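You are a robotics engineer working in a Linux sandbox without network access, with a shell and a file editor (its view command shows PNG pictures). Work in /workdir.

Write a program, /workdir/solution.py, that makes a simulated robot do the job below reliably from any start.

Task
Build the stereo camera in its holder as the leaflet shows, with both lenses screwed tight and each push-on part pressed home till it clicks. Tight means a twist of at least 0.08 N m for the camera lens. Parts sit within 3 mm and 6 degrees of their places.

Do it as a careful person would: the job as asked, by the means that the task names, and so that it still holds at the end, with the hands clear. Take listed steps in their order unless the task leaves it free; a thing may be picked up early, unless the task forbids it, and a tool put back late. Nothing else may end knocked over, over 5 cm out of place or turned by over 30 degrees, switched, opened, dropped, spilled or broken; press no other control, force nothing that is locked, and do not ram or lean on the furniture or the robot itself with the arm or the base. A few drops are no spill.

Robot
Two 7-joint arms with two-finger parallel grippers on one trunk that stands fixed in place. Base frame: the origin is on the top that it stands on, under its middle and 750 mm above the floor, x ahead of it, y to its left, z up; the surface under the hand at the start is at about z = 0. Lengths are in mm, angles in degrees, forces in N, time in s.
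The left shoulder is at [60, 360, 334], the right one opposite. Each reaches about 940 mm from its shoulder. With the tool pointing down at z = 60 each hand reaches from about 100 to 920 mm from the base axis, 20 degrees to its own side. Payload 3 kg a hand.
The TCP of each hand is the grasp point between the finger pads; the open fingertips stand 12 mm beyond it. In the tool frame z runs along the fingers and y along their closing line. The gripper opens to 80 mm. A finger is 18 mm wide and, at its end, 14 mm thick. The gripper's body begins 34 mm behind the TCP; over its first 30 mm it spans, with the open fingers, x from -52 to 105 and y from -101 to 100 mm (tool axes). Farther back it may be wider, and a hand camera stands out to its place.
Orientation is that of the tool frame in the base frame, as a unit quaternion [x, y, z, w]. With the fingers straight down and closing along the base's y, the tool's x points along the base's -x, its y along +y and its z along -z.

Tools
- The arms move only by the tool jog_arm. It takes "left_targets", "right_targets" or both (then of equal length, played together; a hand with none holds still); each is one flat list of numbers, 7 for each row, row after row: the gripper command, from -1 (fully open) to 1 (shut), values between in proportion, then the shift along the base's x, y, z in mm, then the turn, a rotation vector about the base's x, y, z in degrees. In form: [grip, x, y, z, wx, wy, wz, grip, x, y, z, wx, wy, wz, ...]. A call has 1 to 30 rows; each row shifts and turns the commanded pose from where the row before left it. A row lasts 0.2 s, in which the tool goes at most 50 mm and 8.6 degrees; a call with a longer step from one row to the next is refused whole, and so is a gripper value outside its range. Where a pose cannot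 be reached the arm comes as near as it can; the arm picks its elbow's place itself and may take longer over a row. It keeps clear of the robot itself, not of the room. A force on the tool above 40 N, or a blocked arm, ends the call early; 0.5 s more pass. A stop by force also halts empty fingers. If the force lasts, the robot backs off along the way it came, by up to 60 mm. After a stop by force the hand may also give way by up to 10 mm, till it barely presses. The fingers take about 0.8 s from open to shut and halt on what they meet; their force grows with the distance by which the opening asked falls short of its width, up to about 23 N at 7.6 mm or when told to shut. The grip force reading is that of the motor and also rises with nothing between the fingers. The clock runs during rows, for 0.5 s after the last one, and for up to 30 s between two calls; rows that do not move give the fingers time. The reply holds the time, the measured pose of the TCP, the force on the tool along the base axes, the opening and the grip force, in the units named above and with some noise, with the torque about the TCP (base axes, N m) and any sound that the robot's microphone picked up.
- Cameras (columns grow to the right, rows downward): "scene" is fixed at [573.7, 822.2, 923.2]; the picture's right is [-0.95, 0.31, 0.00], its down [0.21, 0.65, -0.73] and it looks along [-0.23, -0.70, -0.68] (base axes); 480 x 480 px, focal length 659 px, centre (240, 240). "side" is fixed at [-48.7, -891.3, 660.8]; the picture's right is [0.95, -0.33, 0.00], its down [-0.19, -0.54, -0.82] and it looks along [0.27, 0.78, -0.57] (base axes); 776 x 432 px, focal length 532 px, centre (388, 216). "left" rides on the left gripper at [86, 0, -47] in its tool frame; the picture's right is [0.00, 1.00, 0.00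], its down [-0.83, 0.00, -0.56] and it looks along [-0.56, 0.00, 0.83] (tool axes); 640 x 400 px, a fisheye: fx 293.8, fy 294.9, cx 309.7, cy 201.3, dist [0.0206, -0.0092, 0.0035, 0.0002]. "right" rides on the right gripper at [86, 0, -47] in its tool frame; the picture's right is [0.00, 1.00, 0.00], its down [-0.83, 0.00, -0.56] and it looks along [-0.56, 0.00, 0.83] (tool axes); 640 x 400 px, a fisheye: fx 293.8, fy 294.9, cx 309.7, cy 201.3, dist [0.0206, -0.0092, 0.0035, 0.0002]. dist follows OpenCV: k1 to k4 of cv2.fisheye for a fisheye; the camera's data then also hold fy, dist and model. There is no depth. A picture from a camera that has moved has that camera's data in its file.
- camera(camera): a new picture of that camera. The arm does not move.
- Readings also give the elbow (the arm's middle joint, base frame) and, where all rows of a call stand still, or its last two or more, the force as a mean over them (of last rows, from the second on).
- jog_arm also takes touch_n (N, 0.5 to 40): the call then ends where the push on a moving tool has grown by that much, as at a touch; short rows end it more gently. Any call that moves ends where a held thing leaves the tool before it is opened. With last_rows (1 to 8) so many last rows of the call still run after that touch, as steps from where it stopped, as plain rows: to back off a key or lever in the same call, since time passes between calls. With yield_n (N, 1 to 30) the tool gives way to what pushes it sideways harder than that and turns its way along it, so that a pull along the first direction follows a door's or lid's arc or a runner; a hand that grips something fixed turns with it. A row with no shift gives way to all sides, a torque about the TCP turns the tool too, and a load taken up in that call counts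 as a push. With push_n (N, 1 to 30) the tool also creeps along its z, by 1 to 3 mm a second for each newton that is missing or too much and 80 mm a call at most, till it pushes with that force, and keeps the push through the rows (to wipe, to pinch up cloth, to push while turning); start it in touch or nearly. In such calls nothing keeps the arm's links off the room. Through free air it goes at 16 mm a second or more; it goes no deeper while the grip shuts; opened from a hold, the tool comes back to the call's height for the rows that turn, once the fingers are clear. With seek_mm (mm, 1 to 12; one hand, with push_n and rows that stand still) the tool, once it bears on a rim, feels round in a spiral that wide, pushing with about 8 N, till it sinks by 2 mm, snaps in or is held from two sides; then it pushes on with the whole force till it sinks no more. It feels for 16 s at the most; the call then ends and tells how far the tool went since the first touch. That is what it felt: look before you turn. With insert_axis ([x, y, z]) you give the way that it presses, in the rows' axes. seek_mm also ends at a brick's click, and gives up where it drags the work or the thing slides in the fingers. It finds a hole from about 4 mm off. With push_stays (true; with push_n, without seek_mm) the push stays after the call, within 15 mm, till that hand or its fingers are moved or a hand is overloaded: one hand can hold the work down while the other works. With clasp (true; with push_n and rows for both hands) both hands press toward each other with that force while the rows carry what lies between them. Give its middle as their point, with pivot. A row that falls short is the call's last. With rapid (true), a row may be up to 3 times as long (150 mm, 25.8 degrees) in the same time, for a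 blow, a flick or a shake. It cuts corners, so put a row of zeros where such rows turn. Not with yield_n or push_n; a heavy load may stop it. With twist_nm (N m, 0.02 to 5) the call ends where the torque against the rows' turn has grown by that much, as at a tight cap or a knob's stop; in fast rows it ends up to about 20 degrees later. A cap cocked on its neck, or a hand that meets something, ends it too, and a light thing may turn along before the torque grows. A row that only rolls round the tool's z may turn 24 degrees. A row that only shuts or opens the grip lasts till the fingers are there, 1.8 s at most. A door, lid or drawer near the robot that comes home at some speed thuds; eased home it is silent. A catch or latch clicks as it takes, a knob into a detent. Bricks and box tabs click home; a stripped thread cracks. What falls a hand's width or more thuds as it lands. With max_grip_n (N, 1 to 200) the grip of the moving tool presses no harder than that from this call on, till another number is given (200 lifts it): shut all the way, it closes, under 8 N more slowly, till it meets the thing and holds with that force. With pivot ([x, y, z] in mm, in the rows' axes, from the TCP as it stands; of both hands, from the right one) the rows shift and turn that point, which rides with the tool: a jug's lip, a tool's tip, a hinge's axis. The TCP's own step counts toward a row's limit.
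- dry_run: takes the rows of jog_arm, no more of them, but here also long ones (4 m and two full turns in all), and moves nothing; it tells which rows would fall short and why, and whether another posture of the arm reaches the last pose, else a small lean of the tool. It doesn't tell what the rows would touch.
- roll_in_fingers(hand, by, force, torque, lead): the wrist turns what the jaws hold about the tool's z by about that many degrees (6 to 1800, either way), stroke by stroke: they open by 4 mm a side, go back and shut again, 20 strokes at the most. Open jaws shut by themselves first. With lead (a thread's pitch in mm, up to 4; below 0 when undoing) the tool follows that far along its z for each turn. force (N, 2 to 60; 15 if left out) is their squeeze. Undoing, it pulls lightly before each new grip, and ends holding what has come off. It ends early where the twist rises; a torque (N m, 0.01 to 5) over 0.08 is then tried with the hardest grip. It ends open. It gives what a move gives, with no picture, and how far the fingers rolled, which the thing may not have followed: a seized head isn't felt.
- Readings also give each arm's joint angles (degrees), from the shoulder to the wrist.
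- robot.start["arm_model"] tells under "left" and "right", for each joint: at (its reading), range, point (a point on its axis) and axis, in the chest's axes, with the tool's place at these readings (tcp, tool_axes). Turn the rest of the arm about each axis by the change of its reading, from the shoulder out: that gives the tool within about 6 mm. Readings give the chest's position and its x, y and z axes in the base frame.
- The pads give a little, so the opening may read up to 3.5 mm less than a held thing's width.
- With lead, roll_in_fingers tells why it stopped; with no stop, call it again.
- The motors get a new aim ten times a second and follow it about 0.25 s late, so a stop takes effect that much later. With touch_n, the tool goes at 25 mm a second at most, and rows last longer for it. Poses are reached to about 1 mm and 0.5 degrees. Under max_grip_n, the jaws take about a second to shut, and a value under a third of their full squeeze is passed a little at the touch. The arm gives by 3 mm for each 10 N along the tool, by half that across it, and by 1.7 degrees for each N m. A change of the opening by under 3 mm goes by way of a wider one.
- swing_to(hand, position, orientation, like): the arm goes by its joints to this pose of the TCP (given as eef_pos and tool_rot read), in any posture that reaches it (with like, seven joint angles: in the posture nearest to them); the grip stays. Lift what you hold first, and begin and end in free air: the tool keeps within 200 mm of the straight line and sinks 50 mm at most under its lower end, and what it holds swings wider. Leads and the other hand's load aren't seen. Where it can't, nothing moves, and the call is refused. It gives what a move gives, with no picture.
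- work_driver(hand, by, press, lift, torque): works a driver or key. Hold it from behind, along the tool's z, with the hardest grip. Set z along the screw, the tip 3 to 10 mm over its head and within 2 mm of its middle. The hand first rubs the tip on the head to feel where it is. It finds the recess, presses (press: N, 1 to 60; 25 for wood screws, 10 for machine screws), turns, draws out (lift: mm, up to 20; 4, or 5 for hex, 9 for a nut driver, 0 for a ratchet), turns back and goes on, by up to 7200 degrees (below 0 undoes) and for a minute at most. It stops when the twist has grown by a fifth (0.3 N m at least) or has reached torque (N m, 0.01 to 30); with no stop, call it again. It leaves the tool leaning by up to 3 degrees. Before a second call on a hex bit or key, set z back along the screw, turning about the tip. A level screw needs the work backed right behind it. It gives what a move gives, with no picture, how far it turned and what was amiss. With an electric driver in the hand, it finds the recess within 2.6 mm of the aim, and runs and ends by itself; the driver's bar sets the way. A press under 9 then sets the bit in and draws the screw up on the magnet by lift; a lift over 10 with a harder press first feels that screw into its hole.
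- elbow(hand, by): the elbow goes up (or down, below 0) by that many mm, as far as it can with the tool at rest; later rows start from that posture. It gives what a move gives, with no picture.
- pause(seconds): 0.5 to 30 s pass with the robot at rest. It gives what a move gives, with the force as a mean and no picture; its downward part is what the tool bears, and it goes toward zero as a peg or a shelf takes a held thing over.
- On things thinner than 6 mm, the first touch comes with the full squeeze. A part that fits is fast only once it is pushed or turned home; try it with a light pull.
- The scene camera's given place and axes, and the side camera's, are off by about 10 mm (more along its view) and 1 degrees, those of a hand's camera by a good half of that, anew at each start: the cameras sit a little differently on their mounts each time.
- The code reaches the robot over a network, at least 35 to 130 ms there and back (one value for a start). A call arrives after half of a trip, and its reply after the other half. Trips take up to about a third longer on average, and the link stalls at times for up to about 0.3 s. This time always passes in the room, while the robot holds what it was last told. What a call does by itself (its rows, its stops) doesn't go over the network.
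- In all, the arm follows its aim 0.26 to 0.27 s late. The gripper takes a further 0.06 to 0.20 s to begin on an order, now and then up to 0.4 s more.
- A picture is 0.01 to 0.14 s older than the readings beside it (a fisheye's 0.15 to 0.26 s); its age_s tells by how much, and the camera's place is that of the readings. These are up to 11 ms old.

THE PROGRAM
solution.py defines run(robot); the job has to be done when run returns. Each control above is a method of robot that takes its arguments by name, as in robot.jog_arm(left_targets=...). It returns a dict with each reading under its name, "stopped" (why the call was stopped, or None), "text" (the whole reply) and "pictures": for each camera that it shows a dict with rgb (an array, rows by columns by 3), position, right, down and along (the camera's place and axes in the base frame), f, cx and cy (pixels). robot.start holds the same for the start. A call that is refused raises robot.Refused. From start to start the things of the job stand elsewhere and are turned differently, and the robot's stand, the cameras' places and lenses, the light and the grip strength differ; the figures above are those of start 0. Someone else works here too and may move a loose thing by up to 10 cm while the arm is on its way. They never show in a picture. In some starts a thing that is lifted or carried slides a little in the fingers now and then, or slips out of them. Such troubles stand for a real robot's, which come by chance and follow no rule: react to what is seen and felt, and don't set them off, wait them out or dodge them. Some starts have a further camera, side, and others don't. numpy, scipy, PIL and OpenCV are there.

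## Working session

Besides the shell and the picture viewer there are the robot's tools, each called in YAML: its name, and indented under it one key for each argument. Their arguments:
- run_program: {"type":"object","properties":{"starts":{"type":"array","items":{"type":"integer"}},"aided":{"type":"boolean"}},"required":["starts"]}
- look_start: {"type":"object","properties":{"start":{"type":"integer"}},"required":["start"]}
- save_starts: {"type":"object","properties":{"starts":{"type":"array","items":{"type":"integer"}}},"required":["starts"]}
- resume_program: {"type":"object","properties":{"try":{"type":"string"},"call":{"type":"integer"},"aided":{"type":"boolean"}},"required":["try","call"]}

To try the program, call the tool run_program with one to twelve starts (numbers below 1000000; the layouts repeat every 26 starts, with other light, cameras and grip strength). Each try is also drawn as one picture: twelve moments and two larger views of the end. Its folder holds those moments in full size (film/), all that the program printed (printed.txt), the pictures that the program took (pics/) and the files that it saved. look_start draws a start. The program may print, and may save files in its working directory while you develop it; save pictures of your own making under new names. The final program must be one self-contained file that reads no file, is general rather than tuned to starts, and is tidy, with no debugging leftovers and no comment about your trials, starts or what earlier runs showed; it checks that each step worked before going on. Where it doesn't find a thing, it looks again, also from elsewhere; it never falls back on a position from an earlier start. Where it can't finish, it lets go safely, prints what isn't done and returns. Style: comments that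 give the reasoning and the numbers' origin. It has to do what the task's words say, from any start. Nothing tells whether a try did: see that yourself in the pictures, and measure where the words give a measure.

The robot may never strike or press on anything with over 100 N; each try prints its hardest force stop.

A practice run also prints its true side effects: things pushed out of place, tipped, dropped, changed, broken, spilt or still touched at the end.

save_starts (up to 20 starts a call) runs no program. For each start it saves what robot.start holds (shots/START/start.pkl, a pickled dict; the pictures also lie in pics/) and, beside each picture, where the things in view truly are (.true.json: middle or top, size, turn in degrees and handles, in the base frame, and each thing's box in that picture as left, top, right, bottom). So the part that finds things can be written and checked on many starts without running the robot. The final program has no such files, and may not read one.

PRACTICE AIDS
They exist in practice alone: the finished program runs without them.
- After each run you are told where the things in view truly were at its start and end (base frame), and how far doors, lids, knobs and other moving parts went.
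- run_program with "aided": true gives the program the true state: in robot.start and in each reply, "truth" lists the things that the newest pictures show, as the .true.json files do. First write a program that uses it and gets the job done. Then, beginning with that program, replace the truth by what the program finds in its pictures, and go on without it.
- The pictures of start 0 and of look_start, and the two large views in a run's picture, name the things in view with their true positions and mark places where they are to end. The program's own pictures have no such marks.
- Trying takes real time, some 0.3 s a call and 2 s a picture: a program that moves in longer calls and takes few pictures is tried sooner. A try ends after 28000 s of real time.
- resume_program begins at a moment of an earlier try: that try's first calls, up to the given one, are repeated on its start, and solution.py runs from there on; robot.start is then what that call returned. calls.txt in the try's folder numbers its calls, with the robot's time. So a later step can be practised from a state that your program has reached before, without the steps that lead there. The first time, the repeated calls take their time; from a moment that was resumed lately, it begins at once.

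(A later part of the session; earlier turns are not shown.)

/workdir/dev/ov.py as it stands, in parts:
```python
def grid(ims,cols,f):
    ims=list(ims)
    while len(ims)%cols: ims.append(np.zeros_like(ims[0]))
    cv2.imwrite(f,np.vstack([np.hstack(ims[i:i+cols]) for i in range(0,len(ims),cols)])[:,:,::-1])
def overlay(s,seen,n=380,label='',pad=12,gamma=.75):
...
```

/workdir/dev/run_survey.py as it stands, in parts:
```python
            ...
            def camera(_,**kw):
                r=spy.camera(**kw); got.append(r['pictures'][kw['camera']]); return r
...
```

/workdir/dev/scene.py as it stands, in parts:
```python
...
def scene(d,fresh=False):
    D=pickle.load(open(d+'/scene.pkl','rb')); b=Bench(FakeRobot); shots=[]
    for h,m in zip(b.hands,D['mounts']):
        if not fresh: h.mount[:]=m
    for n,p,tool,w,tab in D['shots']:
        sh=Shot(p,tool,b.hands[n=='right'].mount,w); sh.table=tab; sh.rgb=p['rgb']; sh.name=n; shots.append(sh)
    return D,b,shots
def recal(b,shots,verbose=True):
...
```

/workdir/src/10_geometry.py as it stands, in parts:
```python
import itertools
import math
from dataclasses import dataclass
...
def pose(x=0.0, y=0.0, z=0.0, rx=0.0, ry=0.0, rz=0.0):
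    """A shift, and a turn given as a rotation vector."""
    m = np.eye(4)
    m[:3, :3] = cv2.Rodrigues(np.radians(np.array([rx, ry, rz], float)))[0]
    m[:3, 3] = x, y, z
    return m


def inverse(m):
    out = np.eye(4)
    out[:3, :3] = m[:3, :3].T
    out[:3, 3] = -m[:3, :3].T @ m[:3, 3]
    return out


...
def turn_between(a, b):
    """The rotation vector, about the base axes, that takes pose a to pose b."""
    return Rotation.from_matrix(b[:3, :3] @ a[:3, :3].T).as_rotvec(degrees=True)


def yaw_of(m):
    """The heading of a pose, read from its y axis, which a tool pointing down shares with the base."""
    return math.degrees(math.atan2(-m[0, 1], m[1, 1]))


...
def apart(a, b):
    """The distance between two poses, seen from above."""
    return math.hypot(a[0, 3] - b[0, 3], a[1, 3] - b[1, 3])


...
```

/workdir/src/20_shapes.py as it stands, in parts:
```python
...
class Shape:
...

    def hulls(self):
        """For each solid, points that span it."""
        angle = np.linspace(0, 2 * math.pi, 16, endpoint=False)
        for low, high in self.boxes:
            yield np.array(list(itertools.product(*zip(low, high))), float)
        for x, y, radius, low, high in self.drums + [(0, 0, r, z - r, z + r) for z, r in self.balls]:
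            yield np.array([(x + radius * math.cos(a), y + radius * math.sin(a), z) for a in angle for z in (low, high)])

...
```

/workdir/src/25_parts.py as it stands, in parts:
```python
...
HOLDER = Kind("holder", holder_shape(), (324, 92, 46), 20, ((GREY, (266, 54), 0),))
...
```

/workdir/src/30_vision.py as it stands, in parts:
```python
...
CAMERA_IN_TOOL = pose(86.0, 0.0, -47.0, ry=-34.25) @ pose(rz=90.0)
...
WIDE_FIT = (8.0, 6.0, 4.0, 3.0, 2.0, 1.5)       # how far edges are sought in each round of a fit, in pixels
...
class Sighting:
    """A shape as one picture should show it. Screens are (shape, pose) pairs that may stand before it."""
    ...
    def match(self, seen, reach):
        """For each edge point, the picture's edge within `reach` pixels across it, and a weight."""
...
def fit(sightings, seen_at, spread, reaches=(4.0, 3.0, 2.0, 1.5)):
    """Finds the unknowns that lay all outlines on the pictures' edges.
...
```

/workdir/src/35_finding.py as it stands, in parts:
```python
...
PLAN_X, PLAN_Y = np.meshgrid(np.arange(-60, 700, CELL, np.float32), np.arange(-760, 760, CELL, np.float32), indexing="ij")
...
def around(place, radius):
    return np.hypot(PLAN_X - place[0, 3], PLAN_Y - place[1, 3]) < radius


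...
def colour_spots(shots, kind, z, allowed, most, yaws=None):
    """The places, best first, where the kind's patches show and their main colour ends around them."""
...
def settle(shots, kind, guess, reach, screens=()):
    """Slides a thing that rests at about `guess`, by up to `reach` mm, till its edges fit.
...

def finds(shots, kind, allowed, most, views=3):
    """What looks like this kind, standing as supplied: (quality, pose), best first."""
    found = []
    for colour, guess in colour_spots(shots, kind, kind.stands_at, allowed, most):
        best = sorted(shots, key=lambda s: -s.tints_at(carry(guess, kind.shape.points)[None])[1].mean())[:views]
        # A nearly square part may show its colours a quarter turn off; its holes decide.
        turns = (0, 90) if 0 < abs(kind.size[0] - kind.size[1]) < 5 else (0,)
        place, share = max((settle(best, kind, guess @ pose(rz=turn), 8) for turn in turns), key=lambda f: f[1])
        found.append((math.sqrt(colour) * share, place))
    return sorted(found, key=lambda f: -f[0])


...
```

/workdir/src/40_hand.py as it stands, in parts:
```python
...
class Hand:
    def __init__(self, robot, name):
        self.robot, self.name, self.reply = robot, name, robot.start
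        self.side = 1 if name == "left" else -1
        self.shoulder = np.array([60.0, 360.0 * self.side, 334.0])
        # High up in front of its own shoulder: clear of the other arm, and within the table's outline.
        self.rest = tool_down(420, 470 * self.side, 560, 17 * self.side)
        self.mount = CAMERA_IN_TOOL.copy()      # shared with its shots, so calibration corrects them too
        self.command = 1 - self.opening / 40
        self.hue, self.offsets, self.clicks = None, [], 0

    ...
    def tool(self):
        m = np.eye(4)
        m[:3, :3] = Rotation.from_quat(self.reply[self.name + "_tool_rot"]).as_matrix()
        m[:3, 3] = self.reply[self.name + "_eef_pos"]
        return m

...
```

```bash
cd /workdir && cat src/70_survey.py; for f in dev/mk.sh dev/spy.py dev/run_survey.py dev/sv.py dev/scene.py dev/lib.py; do echo "=== $f"; cat $f; done
```

```text
# ---------------------------------------------------------------------------------------------
# Looking the bench over
# ---------------------------------------------------------------------------------------------

# The order of search: plain things first, so that they can rule out look-alikes at their places.
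KIT = ((PROCESSOR, 1), (SENSOR, 2), (PROJECTOR, 1), (HOOD, 2), (SINK, 1), (MOUNT, 2), (LENS, 2), (LAMP, 2), (MARKER, 4))
SURE = 0.3                  # real parts reach a quality of 0.4 to 0.9, stray spots 0.25
# TCP places for the left hand, mirrored for the right; a zigzag, so one view shows what the fingers hide in another.
VIEWS = ((330, 470), (440, 280), (330, 90))
MORE_VIEWS = ((440, 520), (340, 280), (430, 30), (220, 60))
VIEW_HEIGHT = 310.0         # over the leaflets


class Bench:
    """What is known of the table, and the moves that both hands need."""

    def __init__(self, robot):
        self.hands = [Hand(robot, "left"), Hand(robot, "right")]
        self.holder, self.rack, self.things = None, None, []
        # Until the leaflets have been seen, anything may be as high as they are.
        self.walls = np.full(PLAN_X.shape, 270, np.float32)

    def relief(self, *without):
        solids = [(t.kind.shape, t.place) for t in [self.holder] + self.things if t and t not in without]
        return Relief(self.walls, solids + [(POLE, pose())] + ([self.rack] if self.rack else []))

    def travel(self, hand, goal):
        """Takes an empty hand to a pose, after sending the other one out of the way."""
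        self.make_way_for(hand)
        hand.follow(route(hand, hand.tool, goal, self.relief(), hand_points(hand.opening)))

    def park(self, hand):
        if np.linalg.norm((hand.tool - hand.rest)[:3, 3]) > 20:
            hand.follow(route(hand, hand.tool, hand.rest, self.relief(), hand_points(hand.opening)))

    def make_way_for(self, hand):
        self.park(self.hands[hand is self.hands[0]])

    def overview(self, views):
        shots = []
        for hand in self.hands:
            hand.command = 0.9      # nearly shut fingers hide least
            for x, y in views:
                self.travel(hand, tool_down(x, y * hand.side, VIEW_HEIGHT, 0, 34))     # the camera looks straight down
                shots.append(hand.look())
        return shots

    def vacant(self, *without):
        """The cells where the middle of a loose part could be."""
        taken = self.relief(*without).grown[1] > 17     # the rack is lower than that, and has parts in it
        for x, y in COLUMNS:
            taken |= np.hypot(PLAN_X - x, PLAN_Y - y) < 80
        return ~taken & (PLAN_X > 10)

    def find_big_things(self, shots):
        """Finds the holder, the cover and the leaflets. Each is fitted in one shot, so this works even
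        before the cameras are calibrated."""
        anywhere = (PLAN_X > 100) & (PLAN_X < 520)
        holder, cover = ([Thing(kind, place) for quality, place in finds(shots, kind, anywhere, 2, 1)[:1] if quality > SURE]
                         for kind in (HOLDER, COVER))
        self.holder, self.things = next(iter(holder), None), cover
        self.walls = leaflet_walls(shots, cover[0].place if cover else None)
        return holder and cover

    def take_stock(self, shots):
        """Finds all parts; returns the names of those that are missing."""
        missing = [] if self.find_big_things(shots) else ["holder or cover"]
        for kind, count in KIT:
            for quality, place in finds(shots, kind, self.vacant(), count + 3):
                crowded = any(apart(place, t.place) < 0.45 * (kind.size[1] + t.kind.size[1]) for t in self.things)
                if count and quality > SURE and not crowded:
                    self.things.append(Thing(kind, place))
                    count -= 1
            missing += [kind.name] * count
        return missing

    def calibrate(self, hand, far_shots):
        """Looks at the holder with the hand turned and tipped several ways, and so finds the camera's seat."""
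        relief, points = self.relief(), hand_points(hand.opening)
        shots = [min(far_shots, key=lambda shot: apart(shot.camera, self.holder.place))]
        for yaw, tip in ((-65, 0), (0, 30), (65, 0), (0, -10)):
            views = []
            for along in range(-140, 141, 20):
                distance, bearing = hand.polar(self.holder.place @ pose(x=along))[:2]
                tool = hand.from_polar(distance, bearing, 130, yaw, tip)
                skin_there = carry(tool, points)
                if relief.room(skin_there) == MARGINS[-1]:
                    views.append((strain(hand, tool, skin_there) + abs(along) / 100, along, tool))
            self.make_way_for(hand)
            for cost, _, tool in sorted(views)[:6]:
                if cost < math.inf and hand.could_follow(route(hand, hand.tool, tool, relief, points)):
                    self.travel(hand, tool)
                    shots.append(hand.look())
                    break
        return calibrate_on_holder(shots, self.holder.place)

    def survey(self):
        for hand in self.hands:     # straight up first: a hand may start beside a leaflet
            hand.follow([shifted(hand.tool, z=max(0.0, 380 - hand.tool[2, 3]))])
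        shots = self.overview(VIEWS)
        if not self.find_big_things(shots) and not self.find_big_things(shots + self.overview(MORE_VIEWS)):
            raise Trouble("the holder and the cover aren't both to be seen")
        holders = [self.calibrate(hand, [s for s in shots if s.mount is hand.mount]) for hand in self.hands[::-1]]
        missing = self.take_stock(shots) and self.take_stock(shots + self.overview(MORE_VIEWS))
        if missing:
            raise Trouble("not found: " + ", ".join(missing))
        self.holder.place = pose(*np.mean(holders, axis=0)[:3, 3], rz=yaw_of(holders[0]))
        self.rack = rack_under(self.things)
=== dev/mk.sh
#!/bin/bash
cd /workdir; { for f in src/[0-8]*.py; do cat $f; echo; echo; done; cat dev/spy.py -; } > solution.py
=== dev/spy.py
import pickle, re, time, traceback
np.set_printoptions(suppress=True, precision=2, linewidth=200)
def short(t):
    return ' | '.join(l[:(75 if l.startswith("stopped in") else 260)] for l in t.split('\n') if l.strip() and not re.match(r'(left|right)_(eef|tool|contact|moment|grip|joint|elbow|mean)|chest|time|stops so far|(left|right) joints allow',l))
class Spy:
    """Logs every call of the program."""
    def __init__(s,robot):
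        s.robot=robot; s.start=robot.start; s.Refused=robot.Refused; s.n=0; s.pics=[]; s.truth={}; s.log=open('spy.txt','w'); s.last=dict(robot.start); s.t0=time.time()
    def say(s,*a): print(*a,file=s.log,flush=True)
    def __getattr__(s,name):
        f=getattr(s.robot,name)
        def call(**kw):
            s.n+=1
            try: r=f(**kw)
            except s.Refused as e:
                s.say(s.n,name,'REFUSED',e); raise
            h=kw.get('hand') or kw.get('camera') or ('left' if 'left_targets' in kw else 'right')
            rows=np.array(kw.get(h+'_targets',[0]*7)).reshape(-1,7); opt={k:v for k,v in kw.items() if 'targets' not in k}
            for t in r.get('truth') or []: s.truth[(t['name'],tuple(t['centre']))]=t
            if r.get('truth'): s.seen=r['truth']
            if name=='camera':
                s.say(s.n,'camera',h)
            elif name=='dry_run': s.say(s.n,'dry',h,len(rows),short(r['text'])[:200])
            else:
                s.last=r; m=np.eye(4); m[:3,:3]=Rotation.from_quat(r[h+'_tool_rot']).as_matrix()
                s.say(s.n,name[:3],h[0],len(rows),'g%.2f'%rows[-1,0],opt or '','t%.0f'%r['time'],np.array(r[h+'_eef_pos']),'yaw%.0f tip%.0f'%(yaw_of(m),math.degrees(math.atan2(m[2,0],-m[2,2]))),'F',np.array(r[h+'_contact_force']),'w',r[h+'_grip_width'],'q',np.round(r[h+'_joint angles']).astype(int),short(r['text']))
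            return r
        return call
=== dev/run_survey.py
def run(robot):
    spy=Spy(robot); b=Bench(spy); shots=[]; 
    look=Hand.look
    def look2(self):
        cam=spy.robot.camera; got=[]
        class R: 
            def camera(_,**kw):
                r=spy.camera(**kw); got.append(r['pictures'][kw['camera']]); return r
        self.robot=R(); sh=look(self); self.robot=spy
        shots.append((self.name,got[0],sh.tool,self.opening,sh.table)); return sh
    Hand.look=look2
    cal=Bench.calibrate
    def cal2(self,hand,far):
        H=cal(self,hand,far); d=inverse(CAMERA_IN_TOOL)@hand.mount
        spy.say('CAL',hand.name,H[:3,3],'%.2f'%yaw_of(H),d[:3,3],turn_between(np.eye(4),d)); return H
    Bench.calibrate=cal2
    try: b.survey()
    except Exception: spy.say(traceback.format_exc())
    for t in b.things:
        T=[x for x in spy.truth.values() if x['name']==t.kind.name]
        e=min([t.place[:2,3]-x['centre'][:2] for x in T]+[np.array([99,99])],key=np.linalg.norm)
        spy.say('THING',t.kind.name,t.place[:2,3],'%.0f'%yaw_of(t.place),e)
    spy.say('REAL',time.time()-spy.t0)
    pickle.dump(dict(shots=shots,truth=list(spy.truth.values()),mounts=[h.mount for h in b.hands],holder=b.holder and b.holder.place,things=[(t.kind.name,t.place) for t in b.things],walls=b.walls,rack=b.rack and b.rack[1]),open('scene.pkl','wb'))
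=== dev/sv.py
import sys,re,numpy as np
for d in sys.argv[1:]:
    L=open(d+'/spy.txt').read().split('\n'); out=[]; errs=[]
    for l in L:
        if l.startswith('CAL'): out.append(' '.join(l.split()[1:]))
        elif l.startswith('THING'):
            e=np.array(re.findall(r'\[([^\]]*)\]',l)[1].split(),float); errs.append(np.hypot(*e))
        elif 'Trouble' in l or 'Error' in l or 'short' in l or 'stopped' in l: out.append(l[:150])
    errs=sorted(errs); print(d[-8:],len(errs),np.round(errs[-4:],1),sum('camera' in l and 'THING' not in l for l in L),' | '.join(out))
=== dev/scene.py
exec(open('/workdir/dev/data.py').read())
class FakeRobot:
    start=pickle.load(open('/workdir/shots/0/start.pkl','rb'))
def scene(d,fresh=False):
    D=pickle.load(open(d+'/scene.pkl','rb')); b=Bench(FakeRobot); shots=[]
    for h,m in zip(b.hands,D['mounts']):
        if not fresh: h.mount[:]=m
    for n,p,tool,w,tab in D['shots']:
        sh=Shot(p,tool,b.hands[n=='right'].mount,w); sh.table=tab; sh.rgb=p['rgb']; sh.name=n; shots.append(sh)
    return D,b,shots
def recal(b,shots,verbose=True):
    far=[s for s in shots if s.tool[2,3]>250]
    H=finds(far[:6],HOLDER,(PLAN_X>100)&(PLAN_X<520),2)[0][1]; out=[]
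    for h in b.hands:
        mine=[min([s for s in far[:6] if s.name==h.name],key=lambda s:apart(s.camera,H))]+[s for s in shots if s.name==h.name and s.tool[2,3]<250]
        P=calibrate_on_holder(mine,H); d=inverse(CAMERA_IN_TOOL)@h.mount; out.append(P)
        if verbose: print('CAL',h.name,len(mine),P[:3,3],'%.2f'%yaw_of(P),d[:3,3],turn_between(np.eye(4),d))
    return out
=== dev/lib.py
import glob, pickle, json, sys, os
for _f in sorted(glob.glob('/workdir/src/[0-8]*.py')):
    exec(compile(open(_f).read(), _f, 'exec'))
np.set_printoptions(suppress=True, precision=2, linewidth=200)
def grid(ims,cols,f):
    ims=list(ims)
    while len(ims)%cols: ims.append(np.zeros_like(ims[0]))
    cv2.imwrite(f,np.vstack([np.hstack(ims[i:i+cols]) for i in range(0,len(ims),cols)])[:,:,::-1])
def overlay(s,seen,n=380,label='',pad=12,gamma=.75):
    pts,found,nor,w=s.match(seen,1.5); px=s.shot.pixels(carry(seen,pts))
    if len(px)==0: return np.zeros((n,n,3),np.uint8)
    c=(px.min(0)+px.max(0))/2; size=(px.max(0)-px.min(0)).max()+2*pad; k=n/size
    A=np.array([[-k,0,n/2+k*c[0]],[0,-k,n/2+k*c[1]]])
    im=cv2.warpAffine(s.shot.rgb,A,(n,n),flags=cv2.INTER_CUBIC); im=(255*(im/255.)**gamma).astype(np.uint8)
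    for p,f,ww in zip(px,found,w):
        q=A@[*p,1]; ok=ww>0 and np.linalg.norm(p-f)<1
        cv2.circle(im,(int(q[0]*16),int(q[1]*16)),20,(0,255,0) if ok else (255,0,255),-1,cv2.LINE_AA,4)
    cv2.putText(im,label,(3,n-6),0,.45,(255,255,255),1)
    return im
```

```bash
cd /workdir && cat dev/data.py; ls runs | tail -30; python dev/sv.py runs/024_start87 runs/024_start88 runs/023_start78 runs/023_start80; cat runs/024_start87/spy.txt | cut -c1-220 | head -80
```

```text
exec(open('/workdir/dev/lib.py').read())
def stated_tool(p):
    u,_,vt=np.linalg.svd(np.array([p["right"],p["down"],p["along"]]).T); m=np.eye(4); m[:3,:3],m[:3,3]=u@vt,p["position"]; return m@inverse(CAMERA_IN_TOOL)
def mkshot(p,w,mount=CAMERA_IN_TOOL):
    sh=Shot(p,stated_tool(p),mount,w); sh.rgb=p['rgb']; sh.table=table_tint(sh); return sh
def load(d):
    log,tr=pickle.load(open(d+'/log.pkl','rb'))
    return [mkshot(l[2],l[3]) for l in log if l[0]=='s'],tr
KINDS=[HOLDER,COVER,PROCESSOR,SENSOR,PROJECTOR,HOOD,SINK,MOUNT,LAMP,LENS,MARKER]
COUNT=dict(zip(KINDS,[1,1,1,2,1,2,1,2,2,2,4]))
def tpose(t):
    return pose(t['centre'][0],t['centre'][1],t['centre'][2]-t['size'][2]/2,rz=t['yaw'])
DIRS=sorted(glob.glob('/workdir/runs/022_*'))+sorted(glob.glob('/workdir/runs/021_*'))
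021_start26
021_start27
021_start30
021_start38
022_start52
022_start53
022_start54
022_start55
022_start56
022_start57
022_start58
022_start59
022_start60
022_start61
022_start62
022_start64
023_start78
023_start80
024_start79
024_start81
024_start82
024_start83
024_start84
024_start85
024_start86
024_start87
024_start88
024_start89
024_start90
024_start91
_start87 13 [13.6 20.1 22.  77.2] 23 right [ 240.64 -102.66 -11.13] -91.60 [17.66 -4.15 4.07] [-0.21 -0.9 1.55] | left [ 249.83 -109.91 -0.62] -89.76 [ 4.84 0.79 10.59] [ 0.05 -0.95 -0.15] |     raise Trouble("not found: " + ", ".join(missing)) | <run_path>.Trouble: not found: lens hood, lens mount, camera lens, work lamp, tracking marker
_start88 18 [ 12.   12.6  94.1 140. ] 14 right [249.64 189.96 0.21] -90.04 [-1.51 4.03 -4.5 ] [0.6 0.03 0.32] | left [244.53 182.6 5.23] -89.22 [-8.72 4.05 1.04] [ 1.38 -0.35 -0.4 ]
_start78 16 [  1.2   1.3   3.7 124. ] 22 right [ 249.83 -109.87 0.36] -89.92 [ 1.65 -0.64 4.14] [ 0.58 -0.03 -0.56] | left [ 249.57 -110.06 0.07] -89.86 [ 2.82 -2.92 -1.32] [-0.03 -0.01 0.04] |     raise Trouble("not found: " + ", ".join(missing)) | <run_path>.Trouble: not found: work lamp, tracking marker
_start80 16 [140. 140. 140. 140.] 23 right [ 250.61 -106.13 21.01] -89.82 [ 4.68 2.08 -26.09] [-1.56 0.18 0.17] | left [ 249.82 -110.06 0.65] -89.93 [-7.44 4.31 14.7 ] [0.43 0.19 0.13] |     raise Trouble("not found: " + ", ".join(missing)) | <run_path>.Trouble: not found: camera cover, work lamp
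1 jog l 3 g-1.00  t1 [553.1 -38.  380.1] yaw0 tip-0 F [-0.7  0.7 -0.2] w 79.9 q [35 14  4 94 -1 73 40] 
2 jog r 3 g-0.99  t2 [ 456.1 -413.5  379.2] yaw-0 tip0 F [0.  0.4 0.4] w 79.8 q [ -8 -28   0 140   0  68  -8] 
3 jog r 11 g-0.99  t5 [ 420.  -469.6  560.6] yaw-17 tip-0 F [ 0.3  0.2 -0.2] w 79.8 q [-14 -30  -2 114  -1  95   1] 
4 jog l 23 g0.90  t11 [330.2 469.4 310.3] yaw0 tip34 F [0.1 0.8 0.3] w 4.0 q [  6 -24 -20 143 -14  93  -7] 
5 camera left
6 jog l 10 g0.90  t14 [440.5 279.9 309.3] yaw-0 tip34 F [0.1 0.4 0.9] w 4.0 q [ 17  -5  -8 125   5  93   8] 
7 camera left
8 jog l 8 g0.90  t16 [330.3  90.8 310. ] yaw-0 tip34 F [-0.9  0.  -0.2] w 4.0 q [ 29 -10   6 132  20  88  28] 
9 camera left
10 jog l 21 g0.90  t21 [419.9 470.  560.4] yaw17 tip0 F [0.6 0.5 0.5] w 4.0 q [ 10 -32 -18 114  -9  96  10] 
11 jog r 10 g0.90  t24 [ 329.4 -470.6  309.9] yaw-0 tip34 F [-0.7  0.3 -0.8] w 4.1 q [-11 -22  -4 144 -10  92 -12] 
12 camera right
13 jog r 10 g0.90  t26 [ 440.8 -278.7  309.9] yaw0 tip34 F [ 0.3  0.1 -0.7] w 4.1 q [  1  -4   9 125   5  93   7] 
14 camera right
15 jog r 8 g0.90  t29 [329.4 -90.8 310.1] yaw-0 tip34 F [ 0.2  0.4 -0.2] w 4.1 q [ 13 -11  21 132  21  88  26] 
16 camera right
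17 dry right 6 every row is in reach
18 jog r 11 g0.90  t40 [245.1 -77.5 129.9] yaw-8 tip-0 F [-0.5  0.3 -0.2] w 4.1 q [ 18 -13  44 167  22  24  50] 
19 camera right
20 dry right 8 every row is in reach
21 jog r 15 g0.90  t43 [ 245.6 -116.2  130.3] yaw53 tip30 F [ 0.1 -0.2  0. ] w 4.1 q [ 20  -1  33 152   1  59  -1] 
22 camera right
23 dry right 8 every row is in reach
24 jog r 15 g0.90  t47 [245.2 -77.2 129.8] yaw122 tip0 F [ 0.3 -0.4  0. ] w 4.1 q [ 36 -11  23 167  10  23 -72] 
25 camera right
26 dry right 8 every row is in reach
27 jog r 15 g0.90  t51 [244.8 -36.4 130.3] yaw60 tip-10 F [0.3 0.  0.8] w 4.1 q [ 31  -7  34 167  19   9 -13] 
28 camera right
CAL right [ 240.64 -102.66  -11.13] -91.60 [17.66 -4.15  4.07] [-0.21 -0.9   1.55]
29 jog r 25 g0.90  t61 [ 419.3 -469.8  559.6] yaw-17 tip-0 F [0.  0.  0.4] w 4.1 q [-14 -30  -2 115  -1  95   1] 
30 dry left 18 every row is in reach
31 jog l 30 g0.90  t68 [302.6 -75.5 172. ] yaw-119 tip0 F [-0.4 -0.4 -0.2] w 4.0 q [ 53   6   8 137  -2  36 -57] 
32 jog l 5 g0.90  t70 [ 243.2 -117.4  132. ] yaw-134 tip0 F [-0.2 -0.1  0.3] w 4.0 q [ 60  13   9 135  -4  32 -62] 
33 camera left
34 dry left 8 every row is in reach
35 jog l 15 g0.90  t73 [ 246.3 -115.7  127.5] yaw-69 tip30 F [-0.1  0.4 -0.8] w 4.0 q [ 68  27   1 110  -1  73   0] 
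36 camera left
37 dry left 8 every row is in reach
38 jog l 15 g0.90  t77 [ 246.  -117.3  130.9] yaw-4 tip-0 F [-1.5  0.3  0.2] w 4.0 q [ 78  14  -9 135   4  31  62] 
39 camera left
40 dry left 8 every row is in reach
41 jog l 15 g0.90  t81 [ 244.1 -116.6  129.6] yaw-69 tip-10 F [-0.2 -0.4 -0.8] w 4.0 q [ 66  12   2 142  -1  16   1] 
42 camera left
CAL left [ 249.83 -109.91   -0.62] -89.76 [ 4.84  0.79 10.59] [ 0.05 -0.95 -0.15]
43 jog l 30 g0.90  t108 [439.4 520.2 309.9] yaw0 tip34 F [-0.1 -0.7 -0.1] w 4.0 q [ 16  -2 -34 122 -11  92 -14] 
44 camera left
45 jog l 12 g0.90  t111 [341.  280.4 309.4] yaw0 tip34 F [-0.6 -0.5  0.5] w 4.0 q [ 27 -22 -15 143   3  92  14] 
46 camera left
47 jog l 13 g0.90  t115 [429.9  29.8 310.4] yaw0 tip34 F [0.  0.1 0.3] w 4.0 q [ 37  10  -3 108  19  92  30] 
48 camera left
49 jog l 11 g0.90  t118 [219.9  59.8 309.3] yaw0 tip34 F [ 0.7  0.  -0.6] w 4.0 q [ 47 -22   1 144  25  82  39] 
50 camera left
51 jog l 25 g0.90  t123 [419.8 469.8 561.1] yaw17 tip-0 F [ 0.   0.6 -0.2] w 4.0 q [ 22 -35 -25 114 -14  98  15] 
52 jog r 13 g0.90  t126 [ 440.5 -520.2  309.2] yaw0 tip34 F [-0.5  0.4 -0.7] w 4.1 q [-13  -1  -5 122 -10  92 -15] 
53 camera right
54 jog r 12 g0.90  t130 [ 339.4 -280.5  310.4] yaw-0 tip34 F [0.9 0.7 0. ] w 4.1 q [  1 -22  10 143   9  93   7] 
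55 camera right
56 jog r 13 g0.90  t133 [430.5 -28.9 310. ] yaw0 tip34 F [0.8 0.6 0.1] w 4.1 q [ 13  10  22 109  15  90  32] 
57 camera right
58 jog r 11 g0.90  t136 [219.5 -59.9 309.8] yaw-0 tip34 F [0.4 0.2 0. ] w 4.1 q [ 20 -24  26 143  32  87  32] 
59 camera right
Traceback (most recent call last):
  File "solution.py", line 1021, in run
    try: b.survey()
         ~~~~~~~~^^
  File "solution.py", line 972, in survey
    raise Trouble("not found: " + ", ".join(missing))
<run_path>.Trouble: not found: lens hood, lens mount, camera lens, work lamp, tracking marker

THING camera cover [375.31  14.11] -87 [-12.69  76.11]
THING processor module [118.04 145.4 ] -68 [-0.96 -0.6 ]
THING image sensor [258.3  260.26] -70 [-0.7  -0.74]
THING image sensor [248.84 115.15] -86 [-1.16  0.15]
THING pattern projector [267.32 172.53] 0 [-0.68  0.53]
THING lens hood [ 337.82 -246.9 ] 0 [-9.18  5.1 ]
THING heat sink [176.15 239.27] 0 [-0.85 -0.73]
THING lens mount [350.95 185.19] -90 [-1.05  0.19]
THING camera lens [ 429.37 -331.99] -0 [-6.63  1.01]
THING work lamp [ 171.65 -278.55] 0 [-5.35 12.45]
THING tracking marker [ 431.07 -485.95] 0 [-17.93   9.05]
```

```bash
cd /workdir && cat > dev/t11.py <<'EOF'
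exec(open('/workdir/dev/scene.py').read())
d=sys.argv[1]; name=sys.argv[2]
D,b,shots=scene(d,True)
ims=[s.rgb for s in shots if s.name==name][:8]
grid([cv2.resize(i,(480,300)) for i in ims[:3]+[s.rgb for s in shots if s.name==name and s.tool[2,3]<250]],3,'/workdir/v/m.png')
print([t for t in D['truth'] if 'holder' in t['name'] or 'back' in t['name'] or 'base' in t['name']])
EOF
python dev/t11.py runs/024_start87 right
```

```text
[]
```

View /workdir/v/m.png

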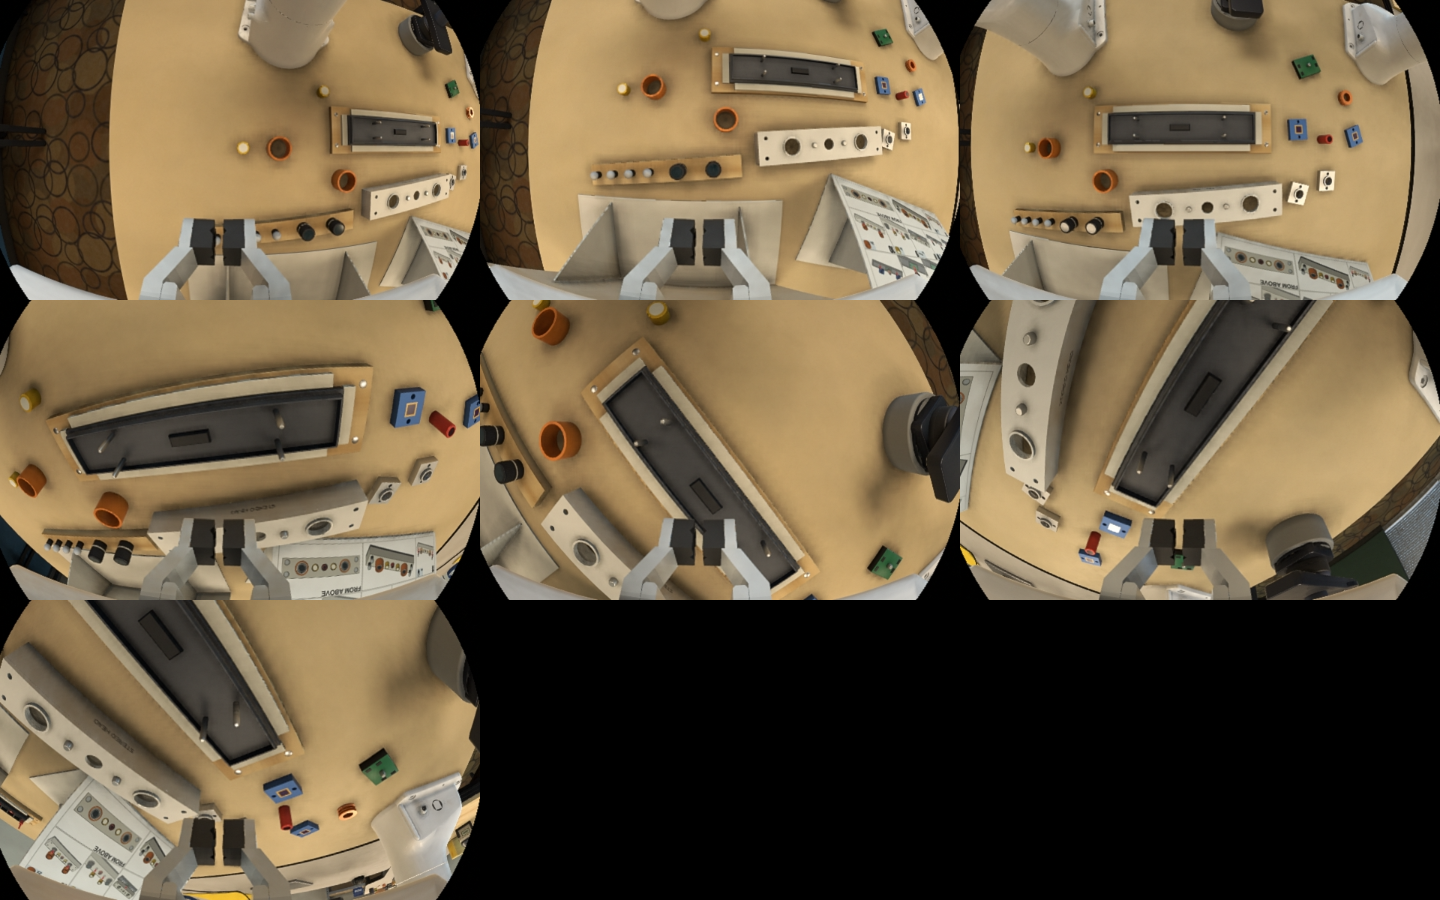

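```bash
cd /workdir && cat > dev/t11.py <<'EOF'
exec(open('/workdir/dev/scene.py').read())
d=sys.argv[1]; name=sys.argv[2]
D,b,shots=scene(d,True)
far=[s for s in shots if s.tool[2,3]>250]
holder=finds(far[:6],HOLDER,(PLAN_X>100)&(PLAN_X<520),2,1)[0][1]; print(holder[:3,3],yaw_of(holder))
h=b.hands[name=='right']
shots=[min([s for s in far[:6] if s.name==h.name],key=lambda s:apart(s.camera,holder))]+[s for s in shots if s.name==h.name and s.tool[2,3]<250]
mount, sightings = shots[0].mount, []
equations, sides = [np.diag([0, 0, 2.0, 0.1, 0.1, 0.1])], [np.zeros(6)]
shift = np.zeros(3); ims=[]
for shot in shots:
    sighting, to_camera, eye = Sighting(shot, HOLDER.shape), inverse(shot.camera), shot.camera[:3, 3]
    for _, spot in colour_spots([shot], HOLDER, 0.0, around(holder, 45), 1, [yaw_of(holder)]):
        sight = (spot[:3, 3] - eye) / (spot[2, 3] - eye[2])
        al=[settle([shot], HOLDER, pose(*(spot[:3, 3] + z * sight), rz=yaw_of(holder)), 8) for z in range(-21, 22, 7)]
        guess, _ = max(al, key=lambda found: found[1])
        found, share, _ = fit([sighting], lambda u: [to_camera @ guess @ pose(*u)], [5, 5, 8, 1, 1, 2], WIDE_FIT)
        print(spot[:3,3],np.array([a[1] for a in al]),(guess@pose(*found))[:3,3],turn_between(pose(rz=-90),guess@pose(*found)),share)
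        ims.append(overlay(sighting,to_camera@guess@pose(*found),480,'%.2f'%share))
        if share > 0.45:
            sightings.append(sighting)
            equations.append(np.c_[np.eye(3), -shot.camera[:3, :3]])
            sides.append((guess @ pose(*found))[:3, 3] - shot.camera[:3, :3] @ shift)
            place = np.linalg.lstsq(np.vstack(equations), np.concatenate(sides), rcond=None)[0]
            holder, shift = pose(*place[:3], rz=yaw_of(guess @ pose(*found))), place[3:]
            mount[:] = CAMERA_IN_TOOL @ pose(*shift); print('  ->',place)
grid(ims,3,'/workdir/v/m.png')
EOF
python dev/t11.py runs/024_start88 left; python dev/t11.py runs/024_start87 right
```

```text
[249.96 192.95   0.  ] -89.58827646461718
[250. 190.   0.] [0.61 0.62 0.59 0.76 0.81 0.76 0.6 ] [250.43 193.53   7.33] [0.39 0.4  0.44] 0.8096069868995633
  -> [250.43 193.53   0.02   0.06  -0.02   7.24]
[252. 156.   0.] [0.38 0.43 0.35 0.59 0.44 0.41 0.36] [251.34 161.55  -2.5 ] [-0.63  0.28  0.55] 0.653211009174312
  -> [242.58 176.9    0.02 -15.92  -6.71   3.86]
[234. 220.   0.] [0.42 0.48 0.46 0.45 0.44 0.4  0.35] [234.4  206.09  -4.8 ] [-0.03  3.31  0.35] 0.6033149171270719
  -> [240.   183.24   0.85 -20.1   -2.     1.19]
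[246. 172.   0.] [0.49 0.38 0.6  0.44 0.58 0.55 0.38] [246.46 172.75  -4.66] [0.26 0.85 0.54] 0.5902612826603325
  -> [243.97 182.01   1.35 -16.6    0.41  -0.63]
[234. 164.   0.] [0.51 0.49 0.53 0.43 0.56 0.35 0.38] [234.29 170.2    3.87] [-0.13 -0.67  0.83] 0.6614906832298136
  -> [241.65 181.29   1.56 -15.14  -1.45  -1.3 ]
[ 245.07 -116.65    0.  ] -90.0547468261184
[ 244. -118.    0.] [0.56 0.72 0.84 0.81 0.62 0.51 0.5 ] [ 243.84 -114.78   -6.86] [ 0.52  1.27 -0.02] 0.8300429184549356
  -> [ 243.84 -114.78   -0.02   -0.04    0.03   -6.77]
[ 244. -118.    0.] [0.33 0.55 0.43 0.69 0.44 0.39 0.44] [ 247.02 -115.46   -1.06] [0.44 0.71 0.32] 0.8178528347406514
  -> [ 246.22 -124.73    0.09   -9.61    1.73   -7.12]
[ 260. -140.    0.] [0.65 0.61 0.47 0.78 0.53 0.42 0.43] [ 261.22 -136.74   -0.41] [-0.17  0.64  0.09] 0.743161094224924
  -> [ 260.09 -117.56    0.19   -0.06   14.69   -4.64]
[248. -76.   0.] [0.42 0.53 0.48 0.52 0.75 0.54 0.41] [248.64 -61.51   5.19] [-0.79 -0.07  0.19] 0.7014492753623188
  -> [241.64 -97.52   2.22  22.16   1.28 -12.12]
[226. -80.   0.] [0.32 0.41 0.49 0.37 0.47 0.29 0.37] [234.67 -97.31  -1.45] [ 1.86 -1.65  0.47] 0.505859375
  -> [240.94 -97.85   1.84  21.09   1.66 -12.02]
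```

View /workdir/v/m.png

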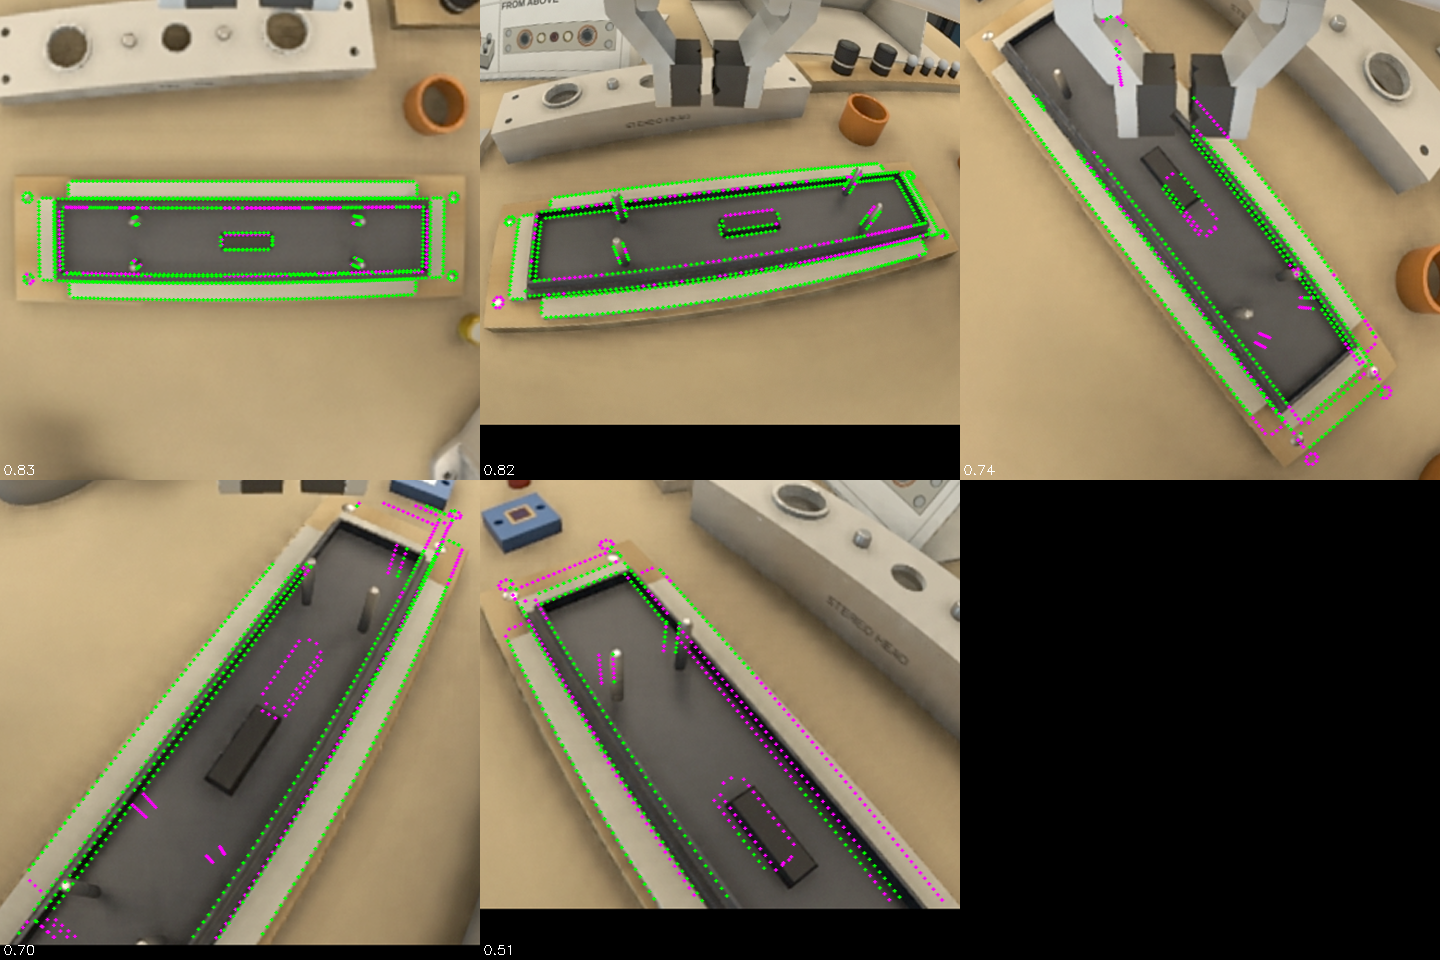

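```bash
cd /workdir && python - <<'EOF'
import re
p='src/10_geometry.py'; s=open(p).read(); s=s.replace("import itertools\n","import copy\nimport itertools\n"); open(p,'w').write(s)
p='src/20_shapes.py'; s=open(p).read()
s=s.replace('''    def hulls(self):''','''    def crosswise(self):
        """The same solids, without the edges that run along x."""
        shape, across = copy.copy(self), abs(self.tangents[:, 0]) < 0.9
        shape.points, shape.tangents = self.points[across], self.tangents[across]
        return shape

    def hulls(self):''')
open(p,'w').write(s)
p='src/35_finding.py'; s=open(p).read()
s=s.replace('''def finds(shots,''','''def slide_lengthwise(shots, kind, place, reach):
    """The long edges of a long thing fit anywhere along it, so those across it have to tell where it is.
    Returns the best place within `reach`, and how well these edges fit there."""
    sightings = [Sighting(shot, kind.shape.crosswise()) for shot in shots]

    def agreement(x):
        strength = np.concatenate([s.match(inverse(s.shot.camera) @ place @ pose(x), 1.5)[3] for s in sightings])
        return strength.sum() / (len(strength) + 20)

    best = max(np.arange(-reach, reach + 1.0), key=agreement)
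    return place @ pose(best), agreement(best)


def finds(shots,''')
s=s.replace('''        found.append((math.sqrt(colour) * share, place))''','''        if kind.size[0] > 100:
            place, share = settle(best, kind, slide_lengthwise(best, kind, place, 90)[0], 3)
        found.append((math.sqrt(colour) * share, place))''')
s=s.replace('''            found, share, _ = fit([sighting], lambda u: [to_camera @ guess @ pose(*u)], [5, 5, 8, 1, 1, 2], WIDE_FIT)
            if share > 0.45:
                sightings.append(sighting)
                equations.append(np.c_[np.eye(3), -shot.camera[:3, :3]])
                sides.append((guess @ pose(*found))[:3, 3] - shot.camera[:3, :3] @ shift)
                place = np.linalg.lstsq(np.vstack(equations), np.concatenate(sides), rcond=None)[0]
                holder, shift = pose(*place[:3], rz=yaw_of(guess @ pose(*found))), place[3:]
''','''            for reach in (60, 20, 3):
                found, share, _ = fit([sighting], lambda u: [to_camera @ guess @ pose(*u)], [5, 5, 8, 1, 1, 2], WIDE_FIT)
                guess, agreement = slide_lengthwise([shot], HOLDER, guess @ pose(*found), reach)
            print('   ', guess[:3,3], '%.2f %.2f'%(share, agreement))
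            if share > 0.6 and agreement > 0.4:
                sightings.append(sighting)
                equations.append(np.c_[np.eye(3), -shot.camera[:3, :3]])
                sides.append(guess[:3, 3] - shot.camera[:3, :3] @ shift)
                place = np.linalg.lstsq(np.vstack(equations), np.concatenate(sides), rcond=None)[0]
                holder, shift = pose(*place[:3], rz=yaw_of(guess)), place[3:]
''')
open(p,'w').write(s)
p='src/40_hand.py'; s=open(p).read()
s=s.replace("self.command = 1 - self.opening / 40\n","self.command = max(-1.0, 1 - self.opening / 40)\n"); open(p,'w').write(s)
EOF
cat > dev/t12.py <<'EOF'
exec(open('/workdir/dev/scene.py').read())
import time
for d in sys.argv[1:]:
    D,b,shots=scene(d,True); print(d); t=time.time()
    try: recal(b,shots)
    except Trouble as e: print('TROUBLE',e)
    print(time.time()-t)
EOF
python dev/t12.py runs/024_start87 runs/024_start88 runs/023_start78 runs/023_start80
```

```text
runs/024_start87
    [ 249.09 -107.62    7.89] 0.90 0.82
    [ 249.87 -107.6     1.04] 0.83 0.75
    [ 247.76 -108.91    1.84] 0.90 0.72
    [ 248.27 -111.26    0.2 ] 0.84 0.83
    [ 248.17 -109.34   -0.02] 0.90 0.68
CAL left 5 [ 249.83 -109.91   -0.63] -89.76 [ 4.85  0.8  10.6 ] [ 0.06 -0.95 -0.15]
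    [ 243.52 -115.79   -7.08] 0.81 0.87
    [ 246.89 -115.46   -0.86] 0.82 0.79
    [ 261.56 -120.07   -0.33] 0.88 0.72
    [ 249.   -111.89    1.47] 0.91 0.73
    [ 249.99 -109.97    2.67] 0.82 0.78
CAL right 5 [ 249.8  -109.98   -0.06] -90.04 [ 6.67 -1.07 -6.8 ] [-0.98 -0.3   0.1 ]
24.988943576812744
runs/024_start88
    [250.35 193.53   7.24] 0.81 0.81
    [251.06 187.47  -2.87] 0.88 0.66
    [249.5  191.81   1.8 ] 0.93 0.73
    [247.67 189.73   0.6 ] 0.82 0.85
    [248.33 189.48  -2.73] 0.92 0.71
CAL left 5 [249.49 189.95   0.09] -89.94 [-2.5   2.68  6.9 ] [ 0.66 -0.25  0.33]
    [248.27 189.96  -3.67] 0.87 0.85
    [248.56 191.16  -1.79] 0.87 0.85
    [248.94 190.38   0.18] 0.94 0.79
    [249.63 190.5   -1.04] 0.82 0.80
    [249.74 190.11  -0.52] 0.89 0.75
CAL right 5 [249.64 189.96   0.17] -90.04 [-1.52  4.01 -4.46] [0.6  0.03 0.33]
25.222031593322754
runs/023_start78
    [ 252.5  -113.05   -1.11] 0.93 0.77
    [ 245.73 -109.91    1.37] 0.79 0.77
    [ 249.77 -110.92    0.02] 0.95 0.72
    [ 249.62 -109.85   -0.44] 0.82 0.83
    [ 249.51 -109.8    -0.04] 0.92 0.71
CAL left 5 [ 249.57 -110.05   -0.08] -89.83 [ 2.82 -3.01 -1.18] [-0.03 -0.01  0.01]
    [ 253.91 -111.94    3.19] 0.78 0.80
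    [ 251.07 -111.54    2.41] 0.78 0.79
    [ 245.02 -108.63    1.31] 0.94 0.66
    [ 249.66 -109.06    0.03] 0.82 0.70
    [ 248.96 -109.34   -1.01] 0.80 0.74
CAL right 5 [ 249.82 -109.87    0.22] -89.94 [ 1.66 -0.77  4.29] [ 0.56 -0.03 -0.55]
25.421518325805664
runs/023_start80
    [ 248.87 -104.1    16.45] 0.76 0.78
    [ 255.56 -113.65   -2.94] 0.81 0.63
    [ 250.24 -109.05    0.2 ] 0.95 0.68
    [ 249.8  -109.39   -0.49] 0.78 0.79
    [ 250.46 -109.69   -0.32] 0.83 0.63
CAL left 5 [ 249.83 -110.02    0.43] -89.91 [-7.42  4.17 14.89] [0.42 0.2  0.1 ]
    [ 249.82 -113.31   -4.79] 0.75 0.79
    [ 248.93 -112.03    0.26] 0.79 0.74
    [ 248.82 -110.86    0.53] 0.95 0.73
    [ 250.21 -109.54   -0.8 ] 0.84 0.72
    [ 250.09 -109.35   -0.32] 0.81 0.72
CAL right 5 [ 249.93 -110.01   -0.14] -89.98 [ 2.28  1.18 -4.07] [ 0.18 -0.05  0.18]
23.720675945281982
```

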